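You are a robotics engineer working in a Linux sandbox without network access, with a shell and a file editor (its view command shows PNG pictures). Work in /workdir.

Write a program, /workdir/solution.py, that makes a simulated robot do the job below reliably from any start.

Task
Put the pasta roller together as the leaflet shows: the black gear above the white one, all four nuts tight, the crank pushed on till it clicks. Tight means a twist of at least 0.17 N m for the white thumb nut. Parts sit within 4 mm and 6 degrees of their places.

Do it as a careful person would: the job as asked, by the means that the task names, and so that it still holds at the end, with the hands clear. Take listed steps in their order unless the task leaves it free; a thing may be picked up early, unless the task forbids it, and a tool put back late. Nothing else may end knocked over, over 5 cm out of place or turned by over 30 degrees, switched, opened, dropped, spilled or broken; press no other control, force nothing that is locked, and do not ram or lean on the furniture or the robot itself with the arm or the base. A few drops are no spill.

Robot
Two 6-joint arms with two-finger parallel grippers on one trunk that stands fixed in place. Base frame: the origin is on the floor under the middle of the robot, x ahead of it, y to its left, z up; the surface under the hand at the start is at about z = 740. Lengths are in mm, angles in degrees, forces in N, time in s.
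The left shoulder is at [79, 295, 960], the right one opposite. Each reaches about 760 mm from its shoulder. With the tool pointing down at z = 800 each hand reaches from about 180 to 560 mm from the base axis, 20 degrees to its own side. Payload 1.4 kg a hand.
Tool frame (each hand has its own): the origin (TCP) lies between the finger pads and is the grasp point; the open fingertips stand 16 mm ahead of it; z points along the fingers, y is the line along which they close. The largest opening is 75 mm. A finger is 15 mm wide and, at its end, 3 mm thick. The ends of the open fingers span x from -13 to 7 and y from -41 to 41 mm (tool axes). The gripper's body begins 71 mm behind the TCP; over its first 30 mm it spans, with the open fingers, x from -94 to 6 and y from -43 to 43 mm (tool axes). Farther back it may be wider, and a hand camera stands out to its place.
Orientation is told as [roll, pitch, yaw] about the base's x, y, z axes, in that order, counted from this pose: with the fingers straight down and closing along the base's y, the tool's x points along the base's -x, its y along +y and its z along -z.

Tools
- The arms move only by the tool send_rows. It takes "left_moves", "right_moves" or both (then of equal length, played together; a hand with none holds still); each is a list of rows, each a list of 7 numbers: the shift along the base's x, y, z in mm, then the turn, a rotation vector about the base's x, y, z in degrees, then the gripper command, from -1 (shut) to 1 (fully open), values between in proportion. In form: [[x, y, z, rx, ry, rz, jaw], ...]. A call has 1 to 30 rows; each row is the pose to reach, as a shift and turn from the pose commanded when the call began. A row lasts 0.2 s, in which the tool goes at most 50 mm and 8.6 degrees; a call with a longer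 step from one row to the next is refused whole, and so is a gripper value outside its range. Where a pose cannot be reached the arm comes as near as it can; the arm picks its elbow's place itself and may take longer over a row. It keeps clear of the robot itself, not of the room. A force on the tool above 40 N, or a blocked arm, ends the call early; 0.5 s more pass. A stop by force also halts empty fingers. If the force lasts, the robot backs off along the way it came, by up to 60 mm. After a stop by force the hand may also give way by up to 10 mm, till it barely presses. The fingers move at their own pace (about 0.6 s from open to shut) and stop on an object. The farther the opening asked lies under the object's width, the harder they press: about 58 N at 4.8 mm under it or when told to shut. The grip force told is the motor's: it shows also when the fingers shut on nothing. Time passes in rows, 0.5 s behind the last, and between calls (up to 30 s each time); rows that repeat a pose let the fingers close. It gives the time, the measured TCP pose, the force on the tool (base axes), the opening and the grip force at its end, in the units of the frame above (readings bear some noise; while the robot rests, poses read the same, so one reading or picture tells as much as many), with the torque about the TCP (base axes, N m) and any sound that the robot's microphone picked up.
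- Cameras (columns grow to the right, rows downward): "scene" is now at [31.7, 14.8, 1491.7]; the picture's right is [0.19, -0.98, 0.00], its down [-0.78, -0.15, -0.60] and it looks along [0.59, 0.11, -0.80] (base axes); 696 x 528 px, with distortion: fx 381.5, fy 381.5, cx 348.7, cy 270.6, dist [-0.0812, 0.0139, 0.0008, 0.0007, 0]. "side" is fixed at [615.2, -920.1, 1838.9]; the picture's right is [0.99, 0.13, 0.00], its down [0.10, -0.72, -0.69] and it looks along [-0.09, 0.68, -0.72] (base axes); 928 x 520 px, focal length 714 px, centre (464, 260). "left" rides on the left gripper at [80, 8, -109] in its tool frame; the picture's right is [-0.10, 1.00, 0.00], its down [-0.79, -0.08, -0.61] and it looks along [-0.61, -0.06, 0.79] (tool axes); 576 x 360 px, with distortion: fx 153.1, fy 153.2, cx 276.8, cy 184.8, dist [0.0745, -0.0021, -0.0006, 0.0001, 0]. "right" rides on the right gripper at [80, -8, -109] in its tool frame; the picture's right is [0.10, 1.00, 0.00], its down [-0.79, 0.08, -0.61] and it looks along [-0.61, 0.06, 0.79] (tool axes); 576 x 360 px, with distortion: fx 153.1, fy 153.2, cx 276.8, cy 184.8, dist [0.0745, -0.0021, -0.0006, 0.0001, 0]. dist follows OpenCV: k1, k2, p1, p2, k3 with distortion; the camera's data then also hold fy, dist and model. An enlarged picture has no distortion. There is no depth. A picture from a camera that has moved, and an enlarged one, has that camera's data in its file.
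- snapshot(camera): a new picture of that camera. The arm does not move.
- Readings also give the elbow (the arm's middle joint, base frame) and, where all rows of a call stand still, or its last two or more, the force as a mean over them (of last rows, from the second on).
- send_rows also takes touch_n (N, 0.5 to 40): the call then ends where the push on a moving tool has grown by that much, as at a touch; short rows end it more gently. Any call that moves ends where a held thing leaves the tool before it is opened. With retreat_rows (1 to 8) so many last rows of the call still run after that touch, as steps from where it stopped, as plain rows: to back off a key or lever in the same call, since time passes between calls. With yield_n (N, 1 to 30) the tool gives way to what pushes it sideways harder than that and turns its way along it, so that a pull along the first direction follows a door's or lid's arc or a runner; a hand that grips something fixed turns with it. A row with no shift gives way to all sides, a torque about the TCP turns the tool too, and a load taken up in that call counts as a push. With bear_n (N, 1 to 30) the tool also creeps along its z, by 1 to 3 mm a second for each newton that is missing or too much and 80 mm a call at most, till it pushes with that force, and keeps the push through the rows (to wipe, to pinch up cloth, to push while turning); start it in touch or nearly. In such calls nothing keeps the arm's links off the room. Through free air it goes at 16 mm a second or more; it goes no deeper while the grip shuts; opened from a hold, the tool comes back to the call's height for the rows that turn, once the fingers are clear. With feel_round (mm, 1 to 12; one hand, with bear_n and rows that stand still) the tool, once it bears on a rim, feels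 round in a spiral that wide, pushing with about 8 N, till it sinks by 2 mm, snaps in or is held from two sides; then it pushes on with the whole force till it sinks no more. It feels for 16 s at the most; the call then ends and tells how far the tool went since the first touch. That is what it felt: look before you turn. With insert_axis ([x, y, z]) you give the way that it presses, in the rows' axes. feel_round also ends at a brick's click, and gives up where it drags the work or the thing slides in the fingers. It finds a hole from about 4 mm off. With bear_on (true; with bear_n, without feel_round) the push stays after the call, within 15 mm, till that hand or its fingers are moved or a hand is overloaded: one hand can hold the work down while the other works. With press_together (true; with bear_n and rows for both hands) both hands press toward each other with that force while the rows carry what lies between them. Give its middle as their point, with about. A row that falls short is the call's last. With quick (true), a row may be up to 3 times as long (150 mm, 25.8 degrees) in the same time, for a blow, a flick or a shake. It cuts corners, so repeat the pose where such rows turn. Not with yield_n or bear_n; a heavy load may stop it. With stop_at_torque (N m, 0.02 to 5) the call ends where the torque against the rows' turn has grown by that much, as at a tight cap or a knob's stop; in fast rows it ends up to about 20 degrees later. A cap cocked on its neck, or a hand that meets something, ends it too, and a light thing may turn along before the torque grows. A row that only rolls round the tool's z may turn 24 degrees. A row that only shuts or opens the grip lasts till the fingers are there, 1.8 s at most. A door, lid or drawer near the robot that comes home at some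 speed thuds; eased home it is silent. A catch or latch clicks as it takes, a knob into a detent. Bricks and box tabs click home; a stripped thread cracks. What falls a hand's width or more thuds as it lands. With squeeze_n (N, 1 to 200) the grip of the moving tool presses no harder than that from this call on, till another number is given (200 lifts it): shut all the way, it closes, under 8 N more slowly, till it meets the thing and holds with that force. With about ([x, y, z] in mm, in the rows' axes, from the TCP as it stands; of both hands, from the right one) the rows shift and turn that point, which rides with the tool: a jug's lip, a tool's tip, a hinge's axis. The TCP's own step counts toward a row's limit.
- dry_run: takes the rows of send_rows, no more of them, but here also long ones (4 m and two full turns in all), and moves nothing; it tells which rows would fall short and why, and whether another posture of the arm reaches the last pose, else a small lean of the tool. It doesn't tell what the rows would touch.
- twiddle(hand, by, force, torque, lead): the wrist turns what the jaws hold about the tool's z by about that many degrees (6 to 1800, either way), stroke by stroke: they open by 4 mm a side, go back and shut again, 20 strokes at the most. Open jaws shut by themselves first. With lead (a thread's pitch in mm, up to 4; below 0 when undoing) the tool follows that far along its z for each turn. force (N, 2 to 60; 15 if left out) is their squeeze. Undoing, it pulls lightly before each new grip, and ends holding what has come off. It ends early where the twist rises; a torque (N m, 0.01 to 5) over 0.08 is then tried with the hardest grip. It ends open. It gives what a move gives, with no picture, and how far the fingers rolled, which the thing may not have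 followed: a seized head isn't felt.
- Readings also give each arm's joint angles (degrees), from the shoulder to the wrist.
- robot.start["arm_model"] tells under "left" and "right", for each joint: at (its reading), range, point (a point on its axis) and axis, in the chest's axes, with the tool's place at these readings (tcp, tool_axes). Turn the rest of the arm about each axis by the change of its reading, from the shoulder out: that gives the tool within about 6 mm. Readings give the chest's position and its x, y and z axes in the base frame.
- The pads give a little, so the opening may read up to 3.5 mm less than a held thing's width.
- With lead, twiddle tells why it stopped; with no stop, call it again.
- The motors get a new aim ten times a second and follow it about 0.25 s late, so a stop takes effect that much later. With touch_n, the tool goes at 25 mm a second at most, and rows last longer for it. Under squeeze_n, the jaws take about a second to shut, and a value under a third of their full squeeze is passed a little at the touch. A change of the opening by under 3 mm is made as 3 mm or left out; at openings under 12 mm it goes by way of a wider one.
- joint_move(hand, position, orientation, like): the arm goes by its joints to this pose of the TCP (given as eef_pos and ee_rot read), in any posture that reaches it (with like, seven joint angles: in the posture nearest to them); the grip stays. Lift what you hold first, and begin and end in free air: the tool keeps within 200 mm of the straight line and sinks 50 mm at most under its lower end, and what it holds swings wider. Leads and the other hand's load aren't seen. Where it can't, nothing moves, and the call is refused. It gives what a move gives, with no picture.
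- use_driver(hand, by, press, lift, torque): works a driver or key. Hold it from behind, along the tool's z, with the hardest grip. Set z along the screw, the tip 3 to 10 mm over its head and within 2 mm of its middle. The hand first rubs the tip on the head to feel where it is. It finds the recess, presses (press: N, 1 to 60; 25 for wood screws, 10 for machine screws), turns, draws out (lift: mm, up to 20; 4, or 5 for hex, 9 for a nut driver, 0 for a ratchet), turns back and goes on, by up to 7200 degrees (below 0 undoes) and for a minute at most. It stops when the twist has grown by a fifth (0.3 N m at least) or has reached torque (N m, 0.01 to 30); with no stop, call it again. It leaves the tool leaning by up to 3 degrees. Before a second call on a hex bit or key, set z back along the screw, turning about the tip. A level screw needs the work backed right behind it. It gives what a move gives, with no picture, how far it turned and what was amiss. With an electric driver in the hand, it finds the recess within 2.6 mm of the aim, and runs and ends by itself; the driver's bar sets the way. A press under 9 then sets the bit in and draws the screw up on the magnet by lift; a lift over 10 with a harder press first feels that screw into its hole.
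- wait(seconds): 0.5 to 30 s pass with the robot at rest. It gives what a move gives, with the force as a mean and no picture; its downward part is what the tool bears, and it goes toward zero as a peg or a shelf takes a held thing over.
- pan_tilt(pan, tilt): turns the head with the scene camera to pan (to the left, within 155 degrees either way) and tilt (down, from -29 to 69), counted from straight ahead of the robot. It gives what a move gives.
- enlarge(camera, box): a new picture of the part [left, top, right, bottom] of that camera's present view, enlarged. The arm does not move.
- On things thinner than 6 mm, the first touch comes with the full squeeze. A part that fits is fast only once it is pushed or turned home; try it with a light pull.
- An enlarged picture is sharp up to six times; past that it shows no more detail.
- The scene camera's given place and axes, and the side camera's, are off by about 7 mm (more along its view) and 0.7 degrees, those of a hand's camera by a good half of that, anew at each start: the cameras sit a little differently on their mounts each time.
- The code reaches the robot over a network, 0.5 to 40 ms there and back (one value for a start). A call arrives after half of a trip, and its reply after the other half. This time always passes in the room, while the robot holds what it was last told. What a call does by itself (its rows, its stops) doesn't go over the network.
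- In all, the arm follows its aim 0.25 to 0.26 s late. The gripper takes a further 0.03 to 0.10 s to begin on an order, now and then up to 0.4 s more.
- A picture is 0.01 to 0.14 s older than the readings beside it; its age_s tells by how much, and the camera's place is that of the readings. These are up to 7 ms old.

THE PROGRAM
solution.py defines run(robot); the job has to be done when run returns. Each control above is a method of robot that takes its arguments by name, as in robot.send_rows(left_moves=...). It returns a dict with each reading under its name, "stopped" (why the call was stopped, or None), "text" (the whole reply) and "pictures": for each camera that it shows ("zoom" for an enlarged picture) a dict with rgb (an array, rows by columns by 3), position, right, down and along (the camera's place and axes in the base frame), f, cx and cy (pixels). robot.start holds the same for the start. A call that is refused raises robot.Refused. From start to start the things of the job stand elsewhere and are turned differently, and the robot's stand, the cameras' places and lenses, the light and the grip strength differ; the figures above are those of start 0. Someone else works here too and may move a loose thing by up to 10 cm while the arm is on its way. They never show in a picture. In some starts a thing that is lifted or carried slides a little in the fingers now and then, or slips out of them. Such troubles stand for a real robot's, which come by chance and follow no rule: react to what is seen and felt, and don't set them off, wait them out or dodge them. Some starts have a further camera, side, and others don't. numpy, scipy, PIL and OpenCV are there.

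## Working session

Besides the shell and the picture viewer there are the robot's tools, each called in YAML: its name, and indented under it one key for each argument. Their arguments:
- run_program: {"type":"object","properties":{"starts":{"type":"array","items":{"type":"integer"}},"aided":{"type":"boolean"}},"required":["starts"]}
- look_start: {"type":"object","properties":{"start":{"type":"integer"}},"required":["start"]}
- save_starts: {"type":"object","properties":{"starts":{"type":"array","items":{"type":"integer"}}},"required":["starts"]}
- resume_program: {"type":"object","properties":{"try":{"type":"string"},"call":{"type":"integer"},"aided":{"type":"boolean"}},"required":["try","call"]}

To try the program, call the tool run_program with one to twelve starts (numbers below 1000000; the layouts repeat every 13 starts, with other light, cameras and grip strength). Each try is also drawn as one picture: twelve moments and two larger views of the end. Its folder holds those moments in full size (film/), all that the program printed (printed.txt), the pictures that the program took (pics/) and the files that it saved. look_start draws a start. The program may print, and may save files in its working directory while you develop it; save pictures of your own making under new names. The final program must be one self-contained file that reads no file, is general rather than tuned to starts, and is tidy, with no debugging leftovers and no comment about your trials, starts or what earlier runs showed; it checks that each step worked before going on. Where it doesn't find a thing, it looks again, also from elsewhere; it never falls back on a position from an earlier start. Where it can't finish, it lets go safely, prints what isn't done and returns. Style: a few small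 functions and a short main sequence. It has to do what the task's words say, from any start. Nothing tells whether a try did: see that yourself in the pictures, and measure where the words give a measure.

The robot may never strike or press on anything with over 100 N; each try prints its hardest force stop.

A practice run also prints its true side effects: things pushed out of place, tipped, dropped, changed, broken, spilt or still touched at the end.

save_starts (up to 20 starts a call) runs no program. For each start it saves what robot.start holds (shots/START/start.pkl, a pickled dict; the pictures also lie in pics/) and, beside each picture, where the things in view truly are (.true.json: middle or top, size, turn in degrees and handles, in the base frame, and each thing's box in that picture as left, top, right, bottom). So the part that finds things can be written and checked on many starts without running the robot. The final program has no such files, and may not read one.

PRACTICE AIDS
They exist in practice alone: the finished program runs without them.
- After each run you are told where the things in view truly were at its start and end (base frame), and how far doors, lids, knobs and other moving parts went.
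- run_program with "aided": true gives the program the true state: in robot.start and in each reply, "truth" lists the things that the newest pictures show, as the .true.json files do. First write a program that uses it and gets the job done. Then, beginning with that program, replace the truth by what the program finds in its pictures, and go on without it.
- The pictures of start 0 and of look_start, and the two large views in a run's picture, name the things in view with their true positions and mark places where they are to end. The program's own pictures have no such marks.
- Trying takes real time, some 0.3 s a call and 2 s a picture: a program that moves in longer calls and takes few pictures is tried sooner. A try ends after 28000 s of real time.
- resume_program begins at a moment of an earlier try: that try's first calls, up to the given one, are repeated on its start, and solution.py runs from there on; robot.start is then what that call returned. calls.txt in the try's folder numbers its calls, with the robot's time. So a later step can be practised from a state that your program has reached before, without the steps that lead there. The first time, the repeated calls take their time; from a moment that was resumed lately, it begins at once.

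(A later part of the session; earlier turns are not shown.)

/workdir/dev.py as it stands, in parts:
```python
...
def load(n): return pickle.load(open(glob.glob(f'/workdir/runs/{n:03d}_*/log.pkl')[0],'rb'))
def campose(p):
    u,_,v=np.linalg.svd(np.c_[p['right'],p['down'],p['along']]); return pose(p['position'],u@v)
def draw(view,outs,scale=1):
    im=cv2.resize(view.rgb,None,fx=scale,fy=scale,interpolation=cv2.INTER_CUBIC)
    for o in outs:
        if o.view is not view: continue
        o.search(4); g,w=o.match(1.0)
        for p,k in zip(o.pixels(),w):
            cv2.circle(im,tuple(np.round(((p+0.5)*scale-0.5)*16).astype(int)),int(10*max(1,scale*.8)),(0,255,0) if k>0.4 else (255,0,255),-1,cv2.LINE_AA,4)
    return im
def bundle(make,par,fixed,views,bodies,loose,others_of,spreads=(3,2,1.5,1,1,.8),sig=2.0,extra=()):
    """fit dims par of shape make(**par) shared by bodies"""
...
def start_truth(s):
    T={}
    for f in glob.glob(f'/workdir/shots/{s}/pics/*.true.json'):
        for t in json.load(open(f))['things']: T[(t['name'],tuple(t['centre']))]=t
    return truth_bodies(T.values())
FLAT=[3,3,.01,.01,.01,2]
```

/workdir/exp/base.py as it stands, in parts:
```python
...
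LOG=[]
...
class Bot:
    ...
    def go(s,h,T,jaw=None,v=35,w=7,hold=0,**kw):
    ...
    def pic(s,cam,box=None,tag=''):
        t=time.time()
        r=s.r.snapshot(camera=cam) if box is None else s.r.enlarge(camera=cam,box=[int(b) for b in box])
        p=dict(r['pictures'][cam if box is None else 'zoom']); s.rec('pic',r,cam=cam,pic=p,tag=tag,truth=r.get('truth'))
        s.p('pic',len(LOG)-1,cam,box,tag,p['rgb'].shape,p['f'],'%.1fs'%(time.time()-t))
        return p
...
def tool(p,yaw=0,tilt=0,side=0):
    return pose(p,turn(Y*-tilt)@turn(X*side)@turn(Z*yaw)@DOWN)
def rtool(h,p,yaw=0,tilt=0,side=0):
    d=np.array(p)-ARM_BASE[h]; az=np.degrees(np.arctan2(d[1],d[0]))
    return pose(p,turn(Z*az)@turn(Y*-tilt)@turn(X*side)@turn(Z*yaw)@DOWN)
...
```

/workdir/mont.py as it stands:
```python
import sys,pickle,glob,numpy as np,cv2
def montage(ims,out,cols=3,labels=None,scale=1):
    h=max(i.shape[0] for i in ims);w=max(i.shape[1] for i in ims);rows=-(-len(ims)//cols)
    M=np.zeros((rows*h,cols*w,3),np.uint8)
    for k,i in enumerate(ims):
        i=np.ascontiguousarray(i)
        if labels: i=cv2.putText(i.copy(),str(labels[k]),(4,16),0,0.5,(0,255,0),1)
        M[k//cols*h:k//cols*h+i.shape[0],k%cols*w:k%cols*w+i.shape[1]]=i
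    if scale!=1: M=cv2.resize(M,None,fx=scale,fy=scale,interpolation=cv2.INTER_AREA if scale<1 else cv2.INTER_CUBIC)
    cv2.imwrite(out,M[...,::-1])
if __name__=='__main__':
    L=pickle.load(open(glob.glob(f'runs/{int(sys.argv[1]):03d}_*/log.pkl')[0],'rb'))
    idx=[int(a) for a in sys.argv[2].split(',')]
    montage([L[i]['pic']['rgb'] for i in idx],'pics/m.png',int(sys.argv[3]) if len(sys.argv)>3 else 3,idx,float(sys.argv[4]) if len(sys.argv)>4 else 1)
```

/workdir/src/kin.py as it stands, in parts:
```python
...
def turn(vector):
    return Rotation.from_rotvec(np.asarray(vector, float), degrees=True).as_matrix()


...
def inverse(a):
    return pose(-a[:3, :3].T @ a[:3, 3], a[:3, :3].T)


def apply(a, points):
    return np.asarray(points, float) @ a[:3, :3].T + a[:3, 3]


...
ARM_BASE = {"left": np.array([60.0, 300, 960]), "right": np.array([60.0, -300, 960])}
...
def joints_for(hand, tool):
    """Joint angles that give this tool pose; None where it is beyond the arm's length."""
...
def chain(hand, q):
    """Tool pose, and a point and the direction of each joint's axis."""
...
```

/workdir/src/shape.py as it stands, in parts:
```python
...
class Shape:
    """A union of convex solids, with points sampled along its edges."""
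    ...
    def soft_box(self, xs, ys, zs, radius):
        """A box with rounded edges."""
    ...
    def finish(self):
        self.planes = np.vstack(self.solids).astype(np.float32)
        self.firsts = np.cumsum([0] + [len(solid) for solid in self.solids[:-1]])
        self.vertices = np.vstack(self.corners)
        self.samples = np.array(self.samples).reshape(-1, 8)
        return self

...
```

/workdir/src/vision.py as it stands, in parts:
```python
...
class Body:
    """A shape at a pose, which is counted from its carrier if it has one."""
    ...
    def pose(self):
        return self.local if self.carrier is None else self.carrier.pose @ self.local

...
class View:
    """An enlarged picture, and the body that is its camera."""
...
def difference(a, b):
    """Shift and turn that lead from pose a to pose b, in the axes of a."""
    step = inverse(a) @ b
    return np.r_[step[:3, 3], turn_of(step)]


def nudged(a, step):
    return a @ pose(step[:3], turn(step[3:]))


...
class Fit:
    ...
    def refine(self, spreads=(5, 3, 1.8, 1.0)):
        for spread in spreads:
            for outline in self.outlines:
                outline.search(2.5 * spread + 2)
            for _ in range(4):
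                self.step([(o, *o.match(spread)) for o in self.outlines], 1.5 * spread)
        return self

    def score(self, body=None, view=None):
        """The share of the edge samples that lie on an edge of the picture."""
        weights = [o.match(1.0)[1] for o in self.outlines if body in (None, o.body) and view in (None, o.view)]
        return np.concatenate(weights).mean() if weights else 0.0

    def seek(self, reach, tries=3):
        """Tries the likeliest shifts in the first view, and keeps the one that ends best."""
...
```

View /workdir/pics/m.png

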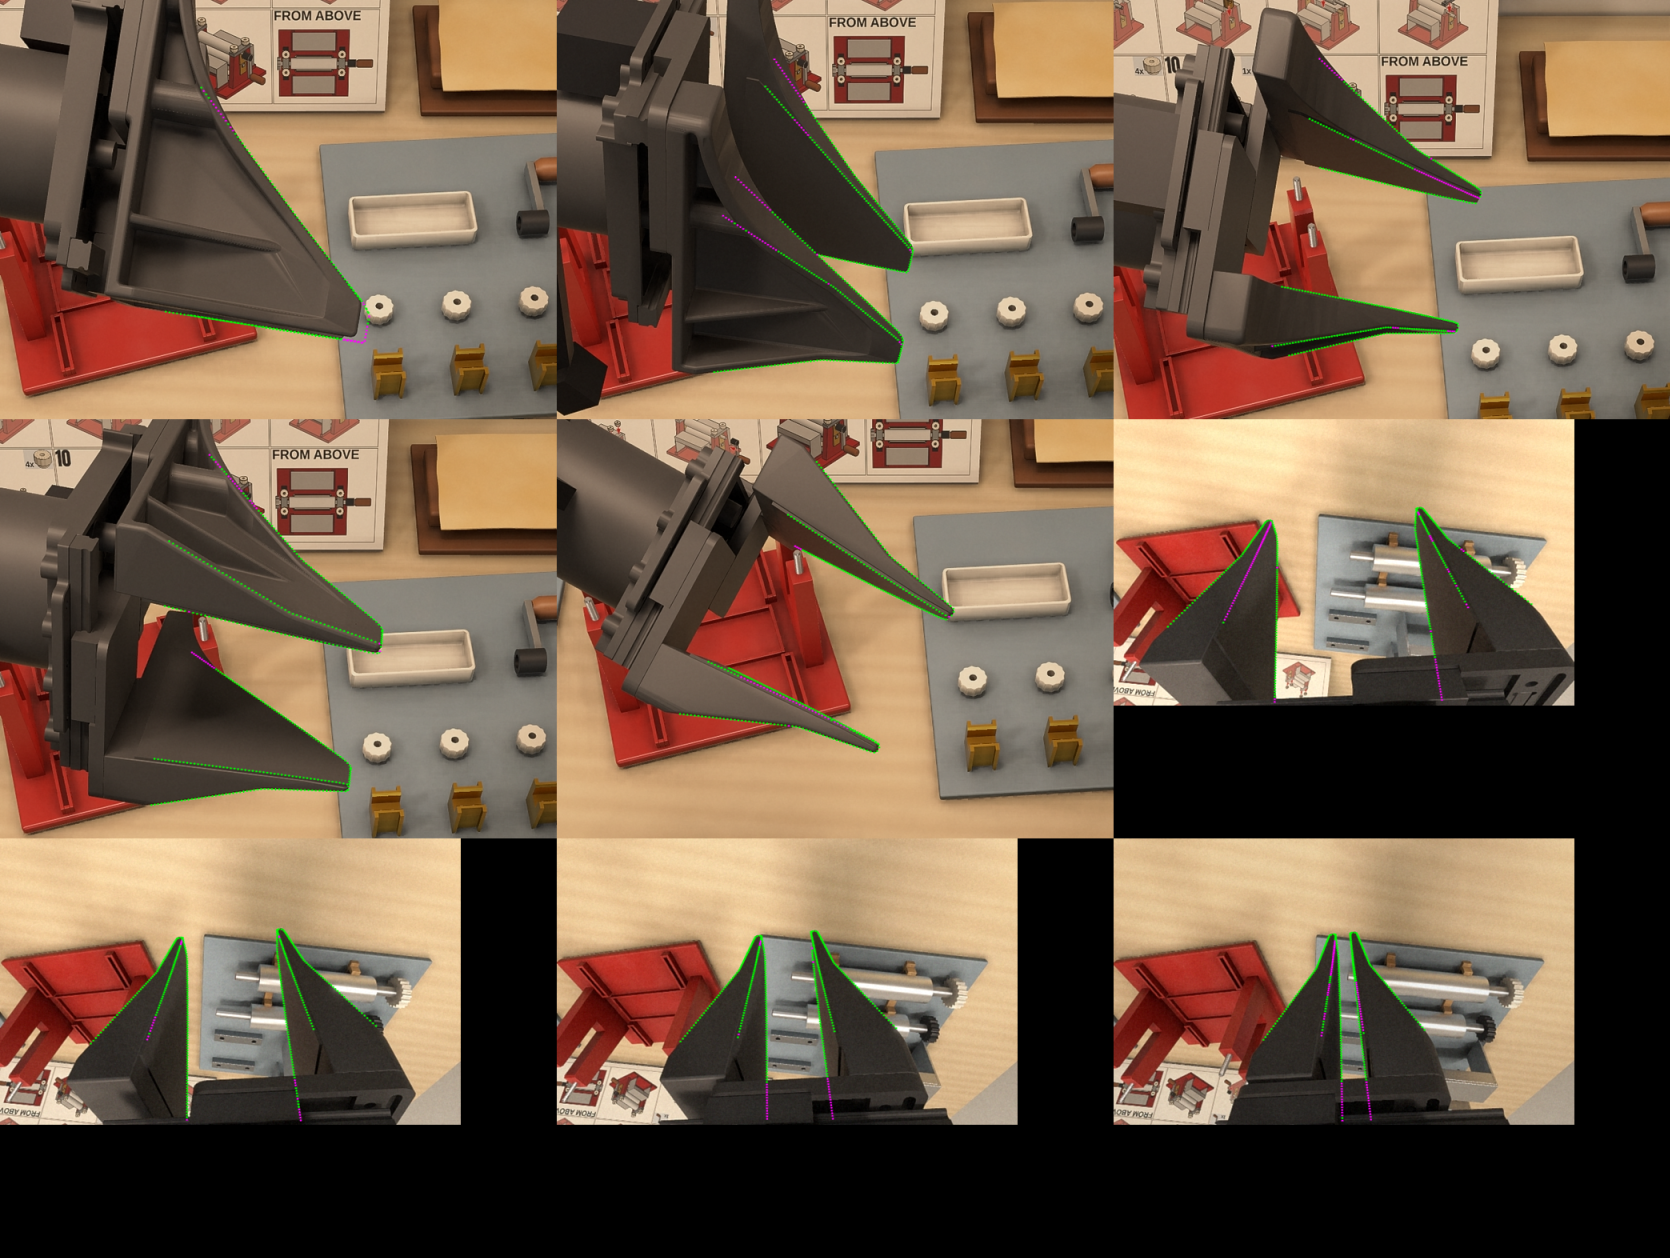

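```bash
cd /workdir
cat > t7.py <<'E'
from dev import *
from scipy.optimize import least_squares
D=pickle.load(open('arm2.pkl','rb'))
M=pose([81.3,7.6,-103.4],turn([-28.57,-31.33,91.77]))
def model(x,d,use):
    x=x*use; q=joints_for('left',d[2])
    B=pose(ARM_BASE['left'])
    T,p,a=chain('left',q); com=[(p[1]+p[2])/2,(p[2]+p[3])/2,apply(T,[-44,0,-130])]; m=[1.,1.,1.2]
    tau=np.array([sum(mm*np.cross(a[j],(c-p[j])/1000)[2]*-9.81 for c,mm in list(zip(com,m))[min(max(j-1,0),2):]) for j in range(6)])
    return nudged(B,[*x[6:11],0])@inverse(B)@chain('left',q+x[:6]+x[17:23]*tau+x[23:29]*d[6]+x[29:35]*(q-[0,30,90,50,0,0])/50)[0]@nudged(np.eye(4),x[11:17])@M
h=np.zeros(6);q0=joints_for('left',D[0][2]);E=[]
for d in D:
    q=joints_for('left',d[2]); h=np.clip(h+(q-q0)/.15,-1,1);q0=q;E.append((*d,h))
S=[d for d in E if d[0]!='rand'];D=[d for d in E if d[0]=='rand']
sig=np.r_[[4]*6,[15]*3,1,1,[3]*3,[.4]*3,[.5]*6,[.3]*6,[1]*6]
for name,idx in (('+base',range(17)),('+sag',range(23)),('+back',[*range(17),*range(23,29)]),('+sag+back',range(29)),('all',range(35)),('nobase',[*range(6),*range(11,35)])):
    use=np.zeros(35);use[list(idx)]=1
    f=lambda x:np.array([difference(model(x,d,use)@inverse(M),d[4]@inverse(M)) for d in D])
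    s=least_squares(lambda x:np.r_[(f(x)/[.7,.7,.7,.15,.15,.15]).ravel(),x/sig],np.zeros(35))
    print(name,'%.0f'%s.cost,np.sqrt((f(s.x)**2).mean(0)),'\n   ',s.x[use>0])
r0=None
for d in S:
    q=joints_for('left',d[2]); qt=joints_for('left',d[4]@inverse(M)); qc=joints_for('left',d[1])
    if r0 is None: r0=(q,qt-q,(d[4]@inverse(M))[:3,3]-d[2][:3,3])
    print(q-r0[0],qt-q-r0[1],(d[4]@inverse(M))[:3,3]-d[2][:3,3]-r0[2])
E
python t7.py
```

```text
+base 64 [0.71 0.47 0.89 0.17 0.15 0.23] 
    [ 0.76  1.41  0.61 -0.84 -3.3   2.72 -0.9   7.43  1.61  0.16 -1.55 -0.46 -0.39 -2.53 -0.02 -0.15 -0.02]
+sag 61 [0.69 0.46 0.87 0.16 0.13 0.23] 
    [ 0.82  0.92  0.35 -0.63 -3.33  2.66 -0.68  6.99  0.83  0.17 -1.57 -0.61 -0.33 -1.59 -0.05 -0.14 -0.02  0.    0.04  0.04  0.36  0.62  0.  ]
+back 48 [0.53 0.37 0.82 0.16 0.15 0.17] 
    [ 0.76  1.26  0.69 -0.79 -3.37  2.73 -0.79  7.45  1.11  0.18 -1.57 -1.07 -0.17 -2.32 -0.06 -0.13 -0.03 -0.12 -0.04 -0.06 -0.05 -0.04 -0.03]
+sag+back 45 [0.5  0.36 0.81 0.15 0.13 0.17] 
    [ 0.85  0.67  0.62 -0.45 -3.4   2.64 -0.55  6.82 -0.61  0.2  -1.58 -1.25 -0.19 -1.84 -0.08 -0.14 -0.02 -0.    0.05 -0.03  0.39  0.59  0.   -0.12 -0.04 -0.03 -0.03 -0.03
 -0.03]
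all 30 [0.47 0.33 0.72 0.11 0.11 0.1 ] 
    [ 0.89 -0.32  0.38  0.43 -3.38  2.66  1.88  6.58 -3.96  0.21 -1.62 -1.23 -0.16 -1.49 -0.06 -0.13 -0.02 -0.    0.1   0.04 -0.31  0.05 -0.   -0.12 -0.02  0.01  0.01 -0.01
 -0.08  0.29 -0.22 -0.43 -1.08 -0.58 -0.01]
nobase 216 [1.13 1.43 0.88 0.33 0.49 0.24] 
    [ 1.7  -0.45 -4.01  0.06 -3.18  1.82 -1.32 -1.13  2.61 -0.11  0.19 -0.    0.   -0.1   1.09  0.28  0.03  0.   -0.11  0.    0.12  0.05  0.01 -0.09  0.12  0.78 -0.55 -0.41
 -0.06  0.1 ]
[0. 0. 0. 0. 0. 0.] [0. 0. 0. 0. 0. 0.] [0. 0. 0.]
[ 0.    0.31 -0.43  0.12 -0.   -0.  ] [ 0.03 -0.16  0.32 -0.24 -0.02  0.  ] [-0.2   0.27 -0.27]
[ 0.06  0.4  -0.63  0.23  0.01  0.04] [ 0.09 -0.77  1.36 -1.03 -0.08 -0.09] [-1.09  0.87 -0.77]
[ 0.25  0.35 -0.58  0.23  0.01  0.05] [ 0.06 -0.7   1.27 -1.01 -0.06 -0.07] [-0.92  0.62 -0.87]
[ 0.51  0.22 -0.35  0.04  0.03 -0.02] [ 0.07 -0.55  1.01 -0.78 -0.08 -0.01] [-0.81  0.51 -0.72]
[ 1.09  0.24 -0.18  0.07 -0.   -0.38] [ 0.05 -0.64  1.22 -0.95 -0.02  0.03] [-0.95  0.57 -1.09]
[ 1.87  0.22  0.24  0.1  -0.06 -1.13] [ 0.05 -0.61  1.21 -1.    0.04  0.06] [-0.77  0.55 -1.29]
[ 1.83  0.24  0.21  0.12 -0.06 -1.09] [ 0.08 -0.55  1.12 -0.94  0.04  0.03] [-0.6   0.76 -1.32]
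[ 1.71  0.26  0.21  0.1  -0.05 -1.07] [ 0.19 -0.58  1.15 -0.95  0.05  0.03] [-0.42  1.51 -1.27]
[ 1.51  0.27  0.15  0.15 -0.04 -0.97] [ 0.37 -0.72  1.39 -1.11  0.   -0.04] [-0.38  2.75 -1.4 ]
[ 1.07  0.27  0.11  0.16 -0.07 -0.64] [ 0.32 -0.7   1.38 -1.08  0.02 -0.03] [-0.52  2.47 -1.47]
[ 0.55  0.35 -0.07  0.23 -0.08 -0.13] [ 0.3  -0.71  1.31 -1.01  0.05 -0.03] [-0.42  2.45 -1.06]
[ 0.52  0.72 -1.3   0.55 -0.12 -0.12] [ 0.3  -0.74  1.27 -0.94  0.05 -0.01] [-0.44  2.58 -0.59]
[ 0.51  1.31 -2.17  0.85 -0.02 -0.11] [ 0.3  -0.77  1.36 -1.01 -0.04 -0.  ] [-0.56  2.4  -0.73]
[ 0.62  2.71 -4.26  1.55 -0.02 -0.11] [ 0.2  -0.52  1.02 -0.81 -0.05  0.01] [-0.17  1.65 -0.8 ]
[ 0.6   2.67 -4.2   1.53 -0.02 -0.09] [ 0.21 -0.48  0.98 -0.79 -0.04 -0.  ] [-0.01  1.73 -0.81]
[ 0.57  2.6  -3.13  1.45 -0.11 -0.12] [ 0.27 -0.65  1.28 -0.96  0.01 -0.04] [-0.41  2.34 -1.11]
[ 0.46  1.5  -1.06  0.92 -0.02  0.  ] [ 0.38 -0.65  1.34 -1.01 -0.08 -0.15] [-0.41  2.77 -1.47]
[ 0.5   1.49 -0.25  0.12 -0.02 -0.03] [ 0.33 -0.73  1.4  -1.08 -0.06 -0.09] [-0.5   2.45 -1.22]
[ 0.49  1.43  0.46 -0.66 -0.09 -0.02] [ 0.37 -0.63  1.29 -1.01 -0.04 -0.15] [-0.24  2.78 -1.41]
[ 0.48  1.31  2.42 -2.5  -0.09 -0.02] [ 0.42 -0.51  1.07 -0.87 -0.1  -0.23] [ 0.03  2.87 -1.23]
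[ 0.53  1.3   2.43 -2.5  -0.1  -0.07] [ 0.37 -0.53  1.12 -0.92 -0.1  -0.17] [-0.1   2.5  -1.33]
[ 0.54  1.35  1.91 -1.8  -0.06 -0.07] [ 0.32 -0.65  1.36 -1.11 -0.08 -0.11] [-0.39  2.25 -1.59]
[ 0.45  1.04  1.58 -1.17 -0.05  0.02] [ 0.41 -0.63  1.32 -1.08 -0.1  -0.2 ] [-0.14  2.79 -1.57]
[ 0.47  1.09 -0.75  1.02 -0.02  0.  ] [ 0.33 -0.69  1.37 -1.04 -0.05 -0.09] [-0.53  2.44 -1.42]
```

```bash
cd /workdir && python - <<'E'
from dev import *
ims=[]
for s in range(1,13):
    d=pickle.load(open(f'shots/{s}/start.pkl','rb')); ims.append(d['pictures']['scene']['rgb'][90:430,100:620]); print(s,d['head pan, tilt'],d['pictures']['scene']['position'],d['left_eef_pos'],d['right_eef_pos'],d['chest position'],[k for k in d['pictures']['scene'] if k!='rgb'] if s==1 else '')
montage(ims,'pics/m.png',4,list(range(1,13)),.8)
print(d['pictures']['scene']['dist'],d['pictures']['scene']['right'])
E
```

```text
1 [7.8, 46.7] [  38.7   11.5 1500.6] [241.7, 486.9, 975.5] [281.9, -437.8, 1002.8] [-0.2, 0.1, 959.8] ['position', 'right', 'down', 'along', 'f', 'cx', 'cy', 'fy', 'dist', 'model', 'age_s']
2 [8.6, 53.8] [  31.3   11.7 1490.6] [305.8, 131.9, 977.0] [319.7, -95.7, 977.8] [0.0, 0.1, 960.0] 
3 [3.1, 56.2] [  29.2    4.2 1487.3] [254.0, 478.2, 975.3] [270.5, -448.5, 975.3] [0.1, 0.0, 959.8] 
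4 [2.0, 50.4] [  35.9    2.8 1495.4] [246.3, 481.8, 1000.3] [279.0, -444.7, 974.8] [0.1, 0.1, 959.8] 
5 [6.0, 48.5] [  37.3    8.9 1498. ] [250.1, 475.8, 997.5] [273.9, -447.2, 974.5] [-0.1, -0.1, 960.2] 
6 [18.4, 48.2] [  33.7   26.6 1498.5] [294.3, 156.7, 977.2] [275.0, -451.7, 974.8] [-0.0, -0.0, 959.9] 
7 [12.1, 50.8] [  33.6   17.  1494.8] [329.4, 216.6, 977.2] [277.7, -445.9, 1004.1] [0.0, 0.2, 960.0] 
8 [13.1, 48.8] [  35.3   18.8 1497.5] [343.2, 197.9, 976.9] [277.9, -443.3, 1024.5] [0.1, 0.0, 960.1] 
9 [17.8, 49.3] [  33.    25.4 1496.9] [277.2, 187.5, 1003.2] [280.1, -439.8, 975.2] [0.2, -0.1, 960.0] 
10 [10.7, 62.5] [  20.3   12.6 1479.4] [288.6, 167.4, 1023.7] [281.9, -437.4, 1017.2] [-0.0, 0.0, 960.0] 
11 [10.9, 46.1] [  38.5   16.4 1501.6] [337.6, 206.8, 976.4] [281.0, -439.8, 975.0] [0.1, 0.1, 960.1] 
12 [7.1, 45.0] [  40.4   10.8 1503.3] [297.0, 148.4, 977.3] [277.4, -440.6, 973.2] [0.1, 0.0, 959.9] 
[-0.08  0.01  0.    0.    0.  ] [ 0.12 -0.99  0.  ]
```

View /workdir/pics/m.png

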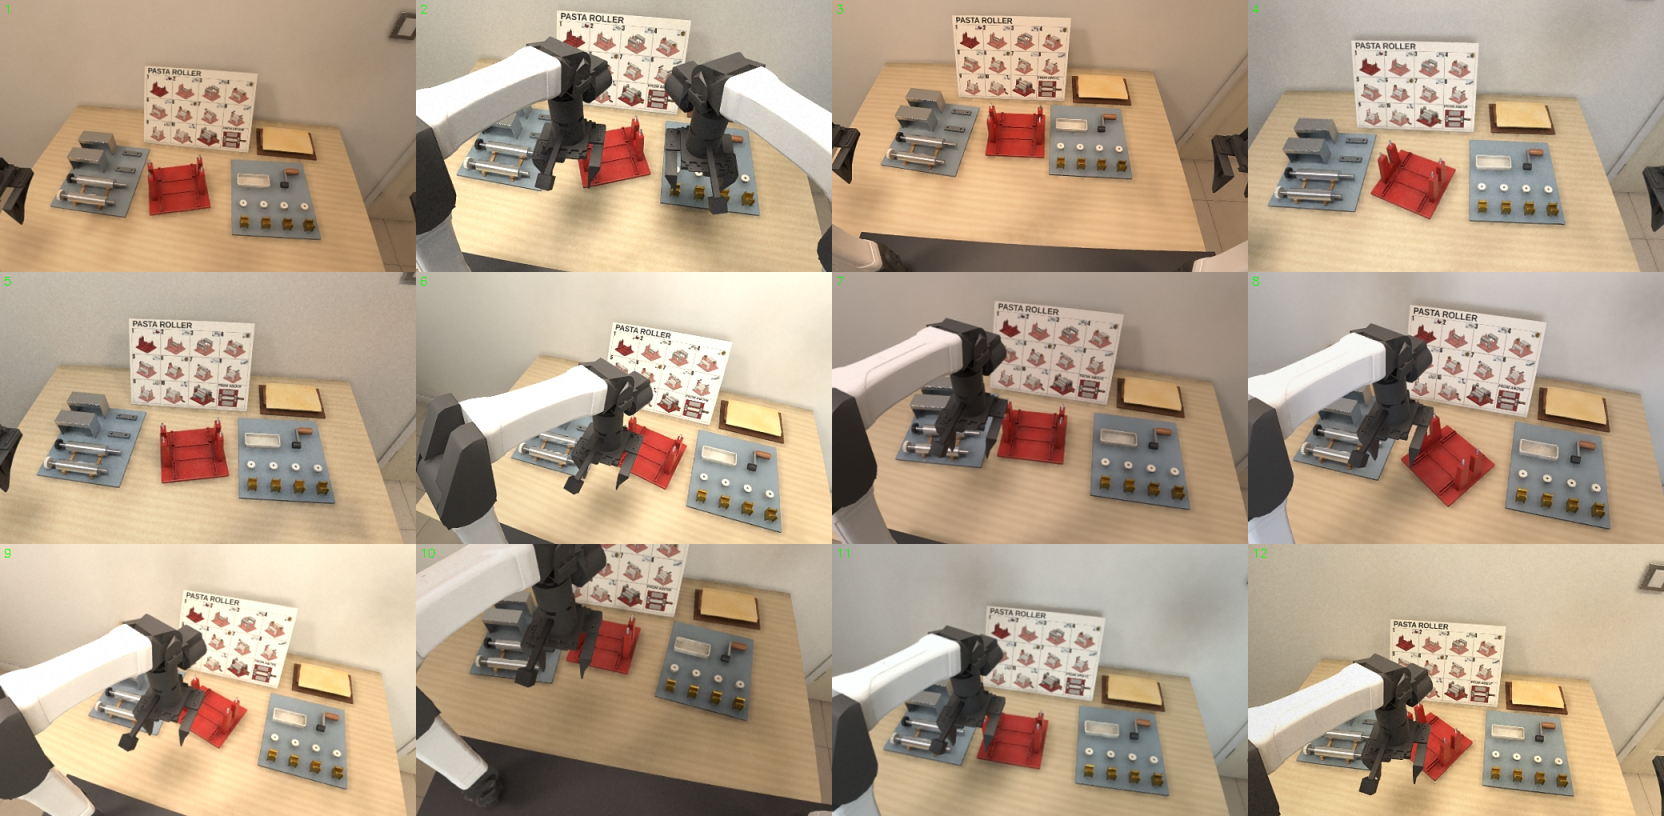

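```bash
cd /workdir && cat > exp/e6.py <<'E'
def main(b):
    for h,s in (('left',1),('right',-1)): b.go(h,tool([230,450*s,1000]))
    b.r.pan_tilt(pan=10,tilt=55)
    p=b.pic('scene'); T=LOG[-1]['truth']
    def box(c,r,top=60):
        P=np.array(list(product((c[0]-r[0],c[0]+r[0]),(c[1]-r[1],c[1]+r[1]),(740,740+top))))
        l=(P-p['position'])@np.c_[p['right'],p['down'],p['along']]; uv=l[:,:2]/l[:,2:]*p['f']+[p['cx'],p['cy']]
        lo,hi=uv.min(0),uv.max(0); half=((hi-lo)/[696,528]).max()*np.array([348,264]); return [*((lo+hi)/2-half),*((lo+hi)/2+half)]
    mid=lambda *w: np.mean([t['centre'] for t in T if any(k in t['name'] for k in w)],0)
    b.pic('scene',[100,80,596,456],'over')
    for c in (mid('geared','feed','bridge')-[20,0,0],mid('frame'),mid('nut')+[30,0,0]): b.pic('scene',box(c,(150,160)),'tile')
    for h,p in (('left',[400,380,880]),('right',[420,-160,860])):
        b.go(h,rtool(h,p,0,10),hold=1); b.pic(h,[145,90,409,255],'jaw')
E
cat src/kin.py exp/base.py exp/e6.py > solution.py
```

```text
(no output)
```

run_program:
  starts: [6,8,9,10,12]
  aided: true

```text
start 6: the program ran to its end; ended at 10 s after 12 calls; force stops 0; side effects: none; picture: runs/008_start6/film.png
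truly, at the start (base frame, mm): red roller frame middle [544.0, 92.0, 808.0], turned -102.0 degrees; white-geared roller middle [422.0, 403.0, 770.0], turned 2.0 degrees; feed table middle [567.0, 462.0, 785.0], turned -88.0 degrees; bridge plate middle [570.0, 327.0, 753.0], turned 2.0 degrees; black-geared roller middle [493.0, 396.0, 770.0], turned 2.0 degrees; feed table middle [654.0, 464.0, 785.0], turned -88.0 degrees; bridge plate middle [650.0, 329.0, 753.0], turned 2.0 degrees; brass bearing block middle [435.0, -91.0, 765.0], turned -90.0 degrees; brass bearing block middle [435.0, -157.0, 765.0], turned -90.0 degrees; brass bearing block middle [435.0, -223.0, 765.0], turned -90.0 degrees; brass bearing block middle [435.0, -289.0, 765.0], turned -90.0 degrees; flour tray middle [595.0, -130.0, 758.0], turned -90.0 degrees; white thumb nut middle [502.0, -91.0, 756.0], turned 90.0 degrees; white thumb nut middle [502.0, -157.0, 756.0], turned 90.0 degrees; white thumb nut middle [502.0, -223.0, 756.0], turned 90.0 degrees; white thumb nut middle [502.0, -289.0, 756.0], turned 90.0 degrees
truly, at the end (base frame, mm): red roller frame middle [544.0, 92.0, 808.0], turned -102.0 degrees; white-geared roller middle [422.0, 403.0, 770.0], turned 2.0 degrees; feed table middle [567.0, 462.0, 785.0], turned -88.0 degrees; bridge plate middle [570.0, 327.0, 753.0], turned 2.0 degrees; black-geared roller middle [493.0, 396.0, 770.0], turned 2.0 degrees; feed table middle [654.0, 464.0, 785.0], turned -88.0 degrees; bridge plate middle [650.0, 329.0, 753.0], turned 2.0 degrees; brass bearing block middle [435.0, -91.0, 765.0], turned -90.0 degrees; brass bearing block middle [435.0, -157.0, 765.0], turned -90.0 degrees; brass bearing block middle [435.0,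 -223.0, 765.0], turned -90.0 degrees; brass bearing block middle [435.0, -289.0, 765.0], turned -90.0 degrees; flour tray middle [595.0, -130.0, 758.0], turned -90.0 degrees; white thumb nut middle [502.0, -91.0, 756.0], turned 90.0 degrees; white thumb nut middle [502.0, -157.0, 756.0], turned 90.0 degrees; white thumb nut middle [502.0, -223.0, 756.0], turned 90.0 degrees; white thumb nut middle [502.0, -289.0, 756.0], turned 90.0 degrees

start 8: the program ran to its end; ended at 10 s after 12 calls; force stops 0; side effects: none; picture: runs/008_start8/film.png
truly, at the start (base frame, mm): red roller frame middle [501.0, 121.0, 808.0], turned -123.0 degrees; white-geared roller middle [434.0, 436.0, 770.0], turned 0.0 degrees; feed table middle [580.0, 490.0, 785.0], turned -90.0 degrees; bridge plate middle [580.0, 355.0, 753.0], turned 0.0 degrees; black-geared roller middle [504.0, 426.0, 770.0], turned 0.0 degrees; feed table middle [668.0, 490.0, 785.0], turned -90.0 degrees; bridge plate middle [660.0, 355.0, 753.0], turned 0.0 degrees; brass bearing block middle [436.0, -92.0, 765.0], turned -90.0 degrees; brass bearing block middle [437.0, -158.0, 765.0], turned -90.0 degrees; brass bearing block middle [437.0, -224.0, 765.0], turned -90.0 degrees; brass bearing block middle [437.0, -290.0, 765.0], turned -90.0 degrees; flour tray middle [597.0, -130.0, 758.0], turned -90.0 degrees; white thumb nut middle [503.0, -91.0, 756.0], turned 90.0 degrees; white thumb nut middle [504.0, -157.0, 756.0], turned 90.0 degrees; white thumb nut middle [504.0, -223.0, 756.0], turned 90.0 degrees; white thumb nut middle [504.0, -289.0, 756.0], turned 90.0 degrees
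truly, at the end (base frame, mm): red roller frame middle [501.0, 121.0, 808.0], turned -123.0 degrees; white-geared roller middle [434.0, 436.0, 770.0], turned 0.0 degrees; feed table middle [580.0, 490.0, 785.0], turned -90.0 degrees; bridge plate middle [580.0, 355.0, 753.0], turned 0.0 degrees; black-geared roller middle [504.0, 426.0, 770.0], turned 0.0 degrees; feed table middle [668.0, 490.0, 785.0], turned -90.0 degrees; bridge plate middle [660.0, 355.0, 753.0], turned 0.0 degrees; brass bearing block middle [436.0, -92.0, 765.0], turned -90.0 degrees; brass bearing block middle [437.0, -158.0, 765.0], turned -90.0 degrees; brass bearing block middle [437.0, -224.0, 765.0], turned -90.0 degrees; brass bearing block middle [437.0, -290.0, 765.0], turned -90.0 degrees; flour tray middle [597.0, -130.0, 758.0], turned -90.0 degrees; white thumb nut middle [503.0, -91.0, 756.0], turned 90.0 degrees; white thumb nut middle [504.0, -157.0, 756.0], turned 90.0 degrees; white thumb nut middle [504.0, -223.0, 756.0], turned 90.0 degrees; white thumb nut middle [504.0, -289.0, 756.0], turned 90.0 degrees

start 9: the program ran to its end; ended at 9 s after 12 calls; force stops 0; side effects: none; picture: runs/008_start9/film.png
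truly, at the start (base frame, mm): red roller frame middle [529.0, 146.0, 808.0], turned -109.0 degrees; white-geared roller middle [430.0, 432.0, 770.0], turned 0.0 degrees; feed table middle [575.0, 487.0, 785.0], turned -90.0 degrees; bridge plate middle [576.0, 352.0, 753.0], turned 0.0 degrees; black-geared roller middle [500.0, 423.0, 770.0], turned 0.0 degrees; feed table middle [663.0, 488.0, 785.0], turned -90.0 degrees; bridge plate middle [656.0, 353.0, 753.0], turned 0.0 degrees; brass bearing block middle [425.0, -83.0, 765.0], turned -90.0 degrees; brass bearing block middle [425.0, -149.0, 765.0], turned -90.0 degrees; brass bearing block middle [424.0, -215.0, 765.0], turned -90.0 degrees; brass bearing block middle [424.0, -281.0, 765.0], turned -90.0 degrees; flour tray middle [585.0, -123.0, 758.0], turned -90.0 degrees; white thumb nut middle [492.0, -84.0, 756.0], turned 90.0 degrees; white thumb nut middle [492.0, -150.0, 756.0], turned 90.0 degrees; white thumb nut middle [491.0, -216.0, 756.0], turned 90.0 degrees; white thumb nut middle [491.0, -282.0, 756.0], turned 90.0 degrees
truly, at the end (base frame, mm): red roller frame middle [529.0, 146.0, 808.0], turned -109.0 degrees; white-geared roller middle [430.0, 432.0, 770.0], turned 0.0 degrees; feed table middle [575.0, 487.0, 785.0], turned -90.0 degrees; bridge plate middle [576.0, 352.0, 753.0], turned 0.0 degrees; black-geared roller middle [500.0, 423.0, 770.0], turned 0.0 degrees; feed table middle [663.0, 488.0, 785.0], turned -90.0 degrees; bridge plate middle [656.0, 353.0, 753.0], turned 0.0 degrees; brass bearing block middle [425.0, -83.0, 765.0], turned -90.0 degrees; brass bearing block middle [425.0, -149.0, 765.0], turned -90.0 degrees; brass bearing block middle [424.0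, -215.0, 765.0], turned -90.0 degrees; brass bearing block middle [424.0, -281.0, 765.0], turned -90.0 degrees; flour tray middle [585.0, -123.0, 758.0], turned -90.0 degrees; white thumb nut middle [492.0, -84.0, 756.0], turned 90.0 degrees; white thumb nut middle [492.0, -150.0, 756.0], turned 90.0 degrees; white thumb nut middle [491.0, -216.0, 756.0], turned 90.0 degrees; white thumb nut middle [491.0, -282.0, 756.0], turned 90.0 degrees

start 10: the program ran to its end; ended at 9 s after 12 calls; force stops 0; side effects: none; picture: runs/008_start10/film.png
truly, at the start (base frame, mm): red roller frame middle [567.0, 153.0, 808.0], turned -94.0 degrees; white-geared roller middle [422.0, 421.0, 770.0], turned 3.0 degrees; feed table middle [565.0, 483.0, 785.0], turned -87.0 degrees; bridge plate middle [572.0, 348.0, 753.0], turned 3.0 degrees; black-geared roller middle [492.0, 416.0, 770.0], turned 3.0 degrees; feed table middle [653.0, 488.0, 785.0], turned -87.0 degrees; bridge plate middle [652.0, 352.0, 753.0], turned 3.0 degrees; brass bearing block middle [441.0, -68.0, 765.0], turned -96.0 degrees; brass bearing block middle [434.0, -134.0, 765.0], turned -96.0 degrees; brass bearing block middle [426.0, -199.0, 765.0], turned -96.0 degrees; brass bearing block middle [419.0, -265.0, 765.0], turned -96.0 degrees; flour tray middle [596.0, -124.0, 758.0], turned -96.0 degrees; white thumb nut middle [507.0, -75.0, 756.0], turned 84.0 degrees; white thumb nut middle [500.0, -141.0, 756.0], turned 84.0 degrees; white thumb nut middle [493.0, -207.0, 756.0], turned 84.0 degrees; white thumb nut middle [486.0, -272.0, 756.0], turned 84.0 degrees
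truly, at the end (base frame, mm): red roller frame middle [567.0, 153.0, 808.0], turned -94.0 degrees; white-geared roller middle [422.0, 421.0, 770.0], turned 3.0 degrees; feed table middle [565.0, 483.0, 785.0], turned -87.0 degrees; bridge plate middle [572.0, 348.0, 753.0], turned 3.0 degrees; black-geared roller middle [492.0, 416.0, 770.0], turned 3.0 degrees; feed table middle [653.0, 488.0, 785.0], turned -87.0 degrees; bridge plate middle [652.0, 352.0, 753.0], turned 3.0 degrees; brass bearing block middle [441.0, -68.0, 765.0], turned -96.0 degrees; brass bearing block middle [434.0, -134.0, 765.0], turned -96.0 degrees; brass bearing block middle [426.0, -199.0, 765.0], turned -96.0 degrees; brass bearing block middle [419.0, -265.0, 765.0], turned -96.0 degrees; flour tray middle [596.0, -124.0, 758.0], turned -96.0 degrees; white thumb nut middle [507.0, -75.0, 756.0], turned 84.0 degrees; white thumb nut middle [500.0, -141.0, 756.0], turned 84.0 degrees; white thumb nut middle [493.0, -207.0, 756.0], turned 84.0 degrees; white thumb nut middle [486.0, -272.0, 756.0], turned 84.0 degrees

start 12: the program ran to its end; ended at 10 s after 12 calls; force stops 0; side effects: none; picture: runs/008_start12/film.png
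truly, at the start (base frame, mm): red roller frame middle [542.0, 126.0, 808.0], turned -124.0 degrees; white-geared roller middle [451.0, 430.0, 770.0], turned 1.0 degrees; feed table middle [596.0, 487.0, 785.0], turned -89.0 degrees; bridge plate middle [598.0, 352.0, 753.0], turned 1.0 degrees; black-geared roller middle [521.0, 422.0, 770.0], turned 1.0 degrees; feed table middle [684.0, 488.0, 785.0], turned -89.0 degrees; bridge plate middle [678.0, 353.0, 753.0], turned 1.0 degrees; brass bearing block middle [448.0, -82.0, 765.0], turned -91.0 degrees; brass bearing block middle [447.0, -148.0, 765.0], turned -91.0 degrees; brass bearing block middle [446.0, -214.0, 765.0], turned -91.0 degrees; brass bearing block middle [445.0, -280.0, 765.0], turned -91.0 degrees; flour tray middle [608.0, -123.0, 758.0], turned -91.0 degrees; white thumb nut middle [515.0, -83.0, 756.0], turned 89.0 degrees; white thumb nut middle [514.0, -149.0, 756.0], turned 89.0 degrees; white thumb nut middle [513.0, -215.0, 756.0], turned 89.0 degrees; white thumb nut middle [512.0, -281.0, 756.0], turned 89.0 degrees
truly, at the end (base frame, mm): red roller frame middle [542.0, 126.0, 808.0], turned -124.0 degrees; white-geared roller middle [451.0, 430.0, 770.0], turned 1.0 degrees; feed table middle [596.0, 487.0, 785.0], turned -89.0 degrees; bridge plate middle [598.0, 352.0, 753.0], turned 1.0 degrees; black-geared roller middle [521.0, 422.0, 770.0], turned 1.0 degrees; feed table middle [684.0, 488.0, 785.0], turned -89.0 degrees; bridge plate middle [678.0, 353.0, 753.0], turned 1.0 degrees; brass bearing block middle [448.0, -82.0, 765.0], turned -91.0 degrees; brass bearing block middle [447.0, -148.0, 765.0], turned -91.0 degrees; brass bearing block middle [446.0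, -214.0, 765.0], turned -91.0 degrees; brass bearing block middle [445.0, -280.0, 765.0], turned -91.0 degrees; flour tray middle [608.0, -123.0, 758.0], turned -91.0 degrees; white thumb nut middle [515.0, -83.0, 756.0], turned 89.0 degrees; white thumb nut middle [514.0, -149.0, 756.0], turned 89.0 degrees; white thumb nut middle [513.0, -215.0, 756.0], turned 89.0 degrees; white thumb nut middle [512.0, -281.0, 756.0], turned 89.0 degrees
```

```bash
cd /workdir && ls -la --time-style=full-iso runs/008_*/log.pkl | awk '{print $7,$9}' && cat > m_mat.py <<'E'
from dev import *
def ld(s): return [e for e in pickle.load(open(f'runs/008_start{s}/log.pkl','rb')) if e['kind']=='pic']
def mat(a=150,b=134,r=1.5):
    s=Shape(4); s.soft_box((-a,a),(-b,b),(0,8),r); return s.finish()
if __name__=='__main__':
  ims=[]
  for s in (6,8,10,12):
    P=ld(s); B=start_truth(s); cam=Body('cam',None,campose(P[1]['pic'])); V=[View(p['pic'],cam) for p in P[2:5]]; c0=cam.local
    f=Fit(V[::-1],B,{cam:[8,8,10,.7,.7,.7]}).seek(50).refine(); print(s,[v.f for v in V],difference(c0,cam.local),{b.name:round(f.score(b),2) for b in B})
    br=min((b for b in B if b.name=='bridge'),key=lambda b:b.pose[0,3]); bl=max((b for b in B if b.name=='block'),key=lambda b:b.pose[1,3])
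    for v,at in ((V[0],br.pose@pose([-75,31,-8],turn(-90*Z))),(V[2],bl.pose@pose([100,115,-8],turn(-90*Z)))):
        m=Body('mat',mat(),at); Fit([v],[m],{m:[20,20,.01,.01,.01,1]},B).seek(90)
        o=bundle(mat,dict(a=150,b=134,r=1.5),[],[v],[m],{m:FLAT},lambda v:[m,*B],spreads=(8,5,3,2,1,1),sig=4); print(difference(at,m.local))
        if s in(6,10): ims.append(draw(v,o+f.outlines))
    if s in(6,10): ims.append(np.vstack([P[5]['pic']['rgb'][:262],P[6]['pic']['rgb'][:262]]))
  montage(ims,'pics/m.png',3,scale=.85)
E
python m_mat.py
```

```text
00:30:37.136465974 runs/008_start10/log.pkl
00:30:36.847608446 runs/008_start12/log.pkl
00:30:42.143608669 runs/008_start6/log.pkl
00:30:37.171608460 runs/008_start8/log.pkl
00:31:25.499610498 runs/008_start9/log.pkl
6 [1418.0, 1430.0, 1302.9] [ -8.97 -14.09   5.97  -0.81  -0.33   0.53] {'frame': np.float64(0.63), 'white roller': np.float64(0.57), 'table': np.float64(0.78), 'bridge': np.float64(0.93), 'black roller': np.float64(0.64), 'block': np.float64(0.77), 'tray': np.float64(0.59), 'nut': np.float64(0.85)}
a=150.65(±1.1), b=133.22(±1.3), r=3.56(±2.9) score 0.65
[-61.53  31.57   0.    -0.    -0.    -0.38]
a=149.62, b=134.99, r=4.00 score 0.96
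[-1.89 -0.    0.    0.    0.    0.04]
8 [1414.4, 1363.3, 1308.3] [ 1.67 -4.59 -6.7  -0.54  0.09 -0.43] {'frame': np.float64(0.72), 'white roller': np.float64(0.75), 'table': np.float64(0.79), 'bridge': np.float64(0.89), 'black roller': np.float64(0.63), 'block': np.float64(0.75), 'tray': np.float64(0.57), 'nut': np.float64(0.65)}
a=160.00, b=129.04(±0.2), r=4.00 score 0.57
[-20.34  26.17  -0.    -0.    -0.    -0.  ]
a=157.04(±0.4), b=139.21, r=3.76(±0.7) score 0.57
[-3.91 -1.05  0.    0.    0.    0.31]
10 [1403.3, 1483.5, 1304.8] [ 1.8  -3.5   9.77  0.88 -0.28  0.02] {'frame': np.float64(0.59), 'white roller': np.float64(0.69), 'table': np.float64(0.65), 'bridge': np.float64(0.86), 'black roller': np.float64(0.59), 'block': np.float64(0.65), 'tray': np.float64(0.51), 'nut': np.float64(0.87)}
a=150.55(±0.2), b=138.73(±2.4), r=3.12(±1.0) score 0.46
[-29.38 -56.86   0.     0.     0.     0.06]
a=148.99(±1.6), b=134.37(±0.5), r=2.09(±3.5) score 0.91
[-1.26 -0.06  0.    0.    0.   -0.2 ]
12 [1433.2, 1431.0, 1324.3] [ 1.52 -0.26  1.63  0.7  -0.31 -0.01] {'frame': np.float64(0.68), 'white roller': np.float64(0.61), 'table': np.float64(0.77), 'bridge': np.float64(0.92), 'black roller': np.float64(0.7), 'block': np.float64(0.76), 'tray': np.float64(0.63), 'nut': np.float64(0.85)}
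a=154.72(±1.3), b=134.14(±1.6), r=0.62(±3.4) score 0.62
[-23.87  32.63   0.     0.     0.    -0.24]
a=149.87, b=134.74, r=4.04 score 0.94
[-2.64 -0.23  0.    0.    0.01  0.1 ]
```

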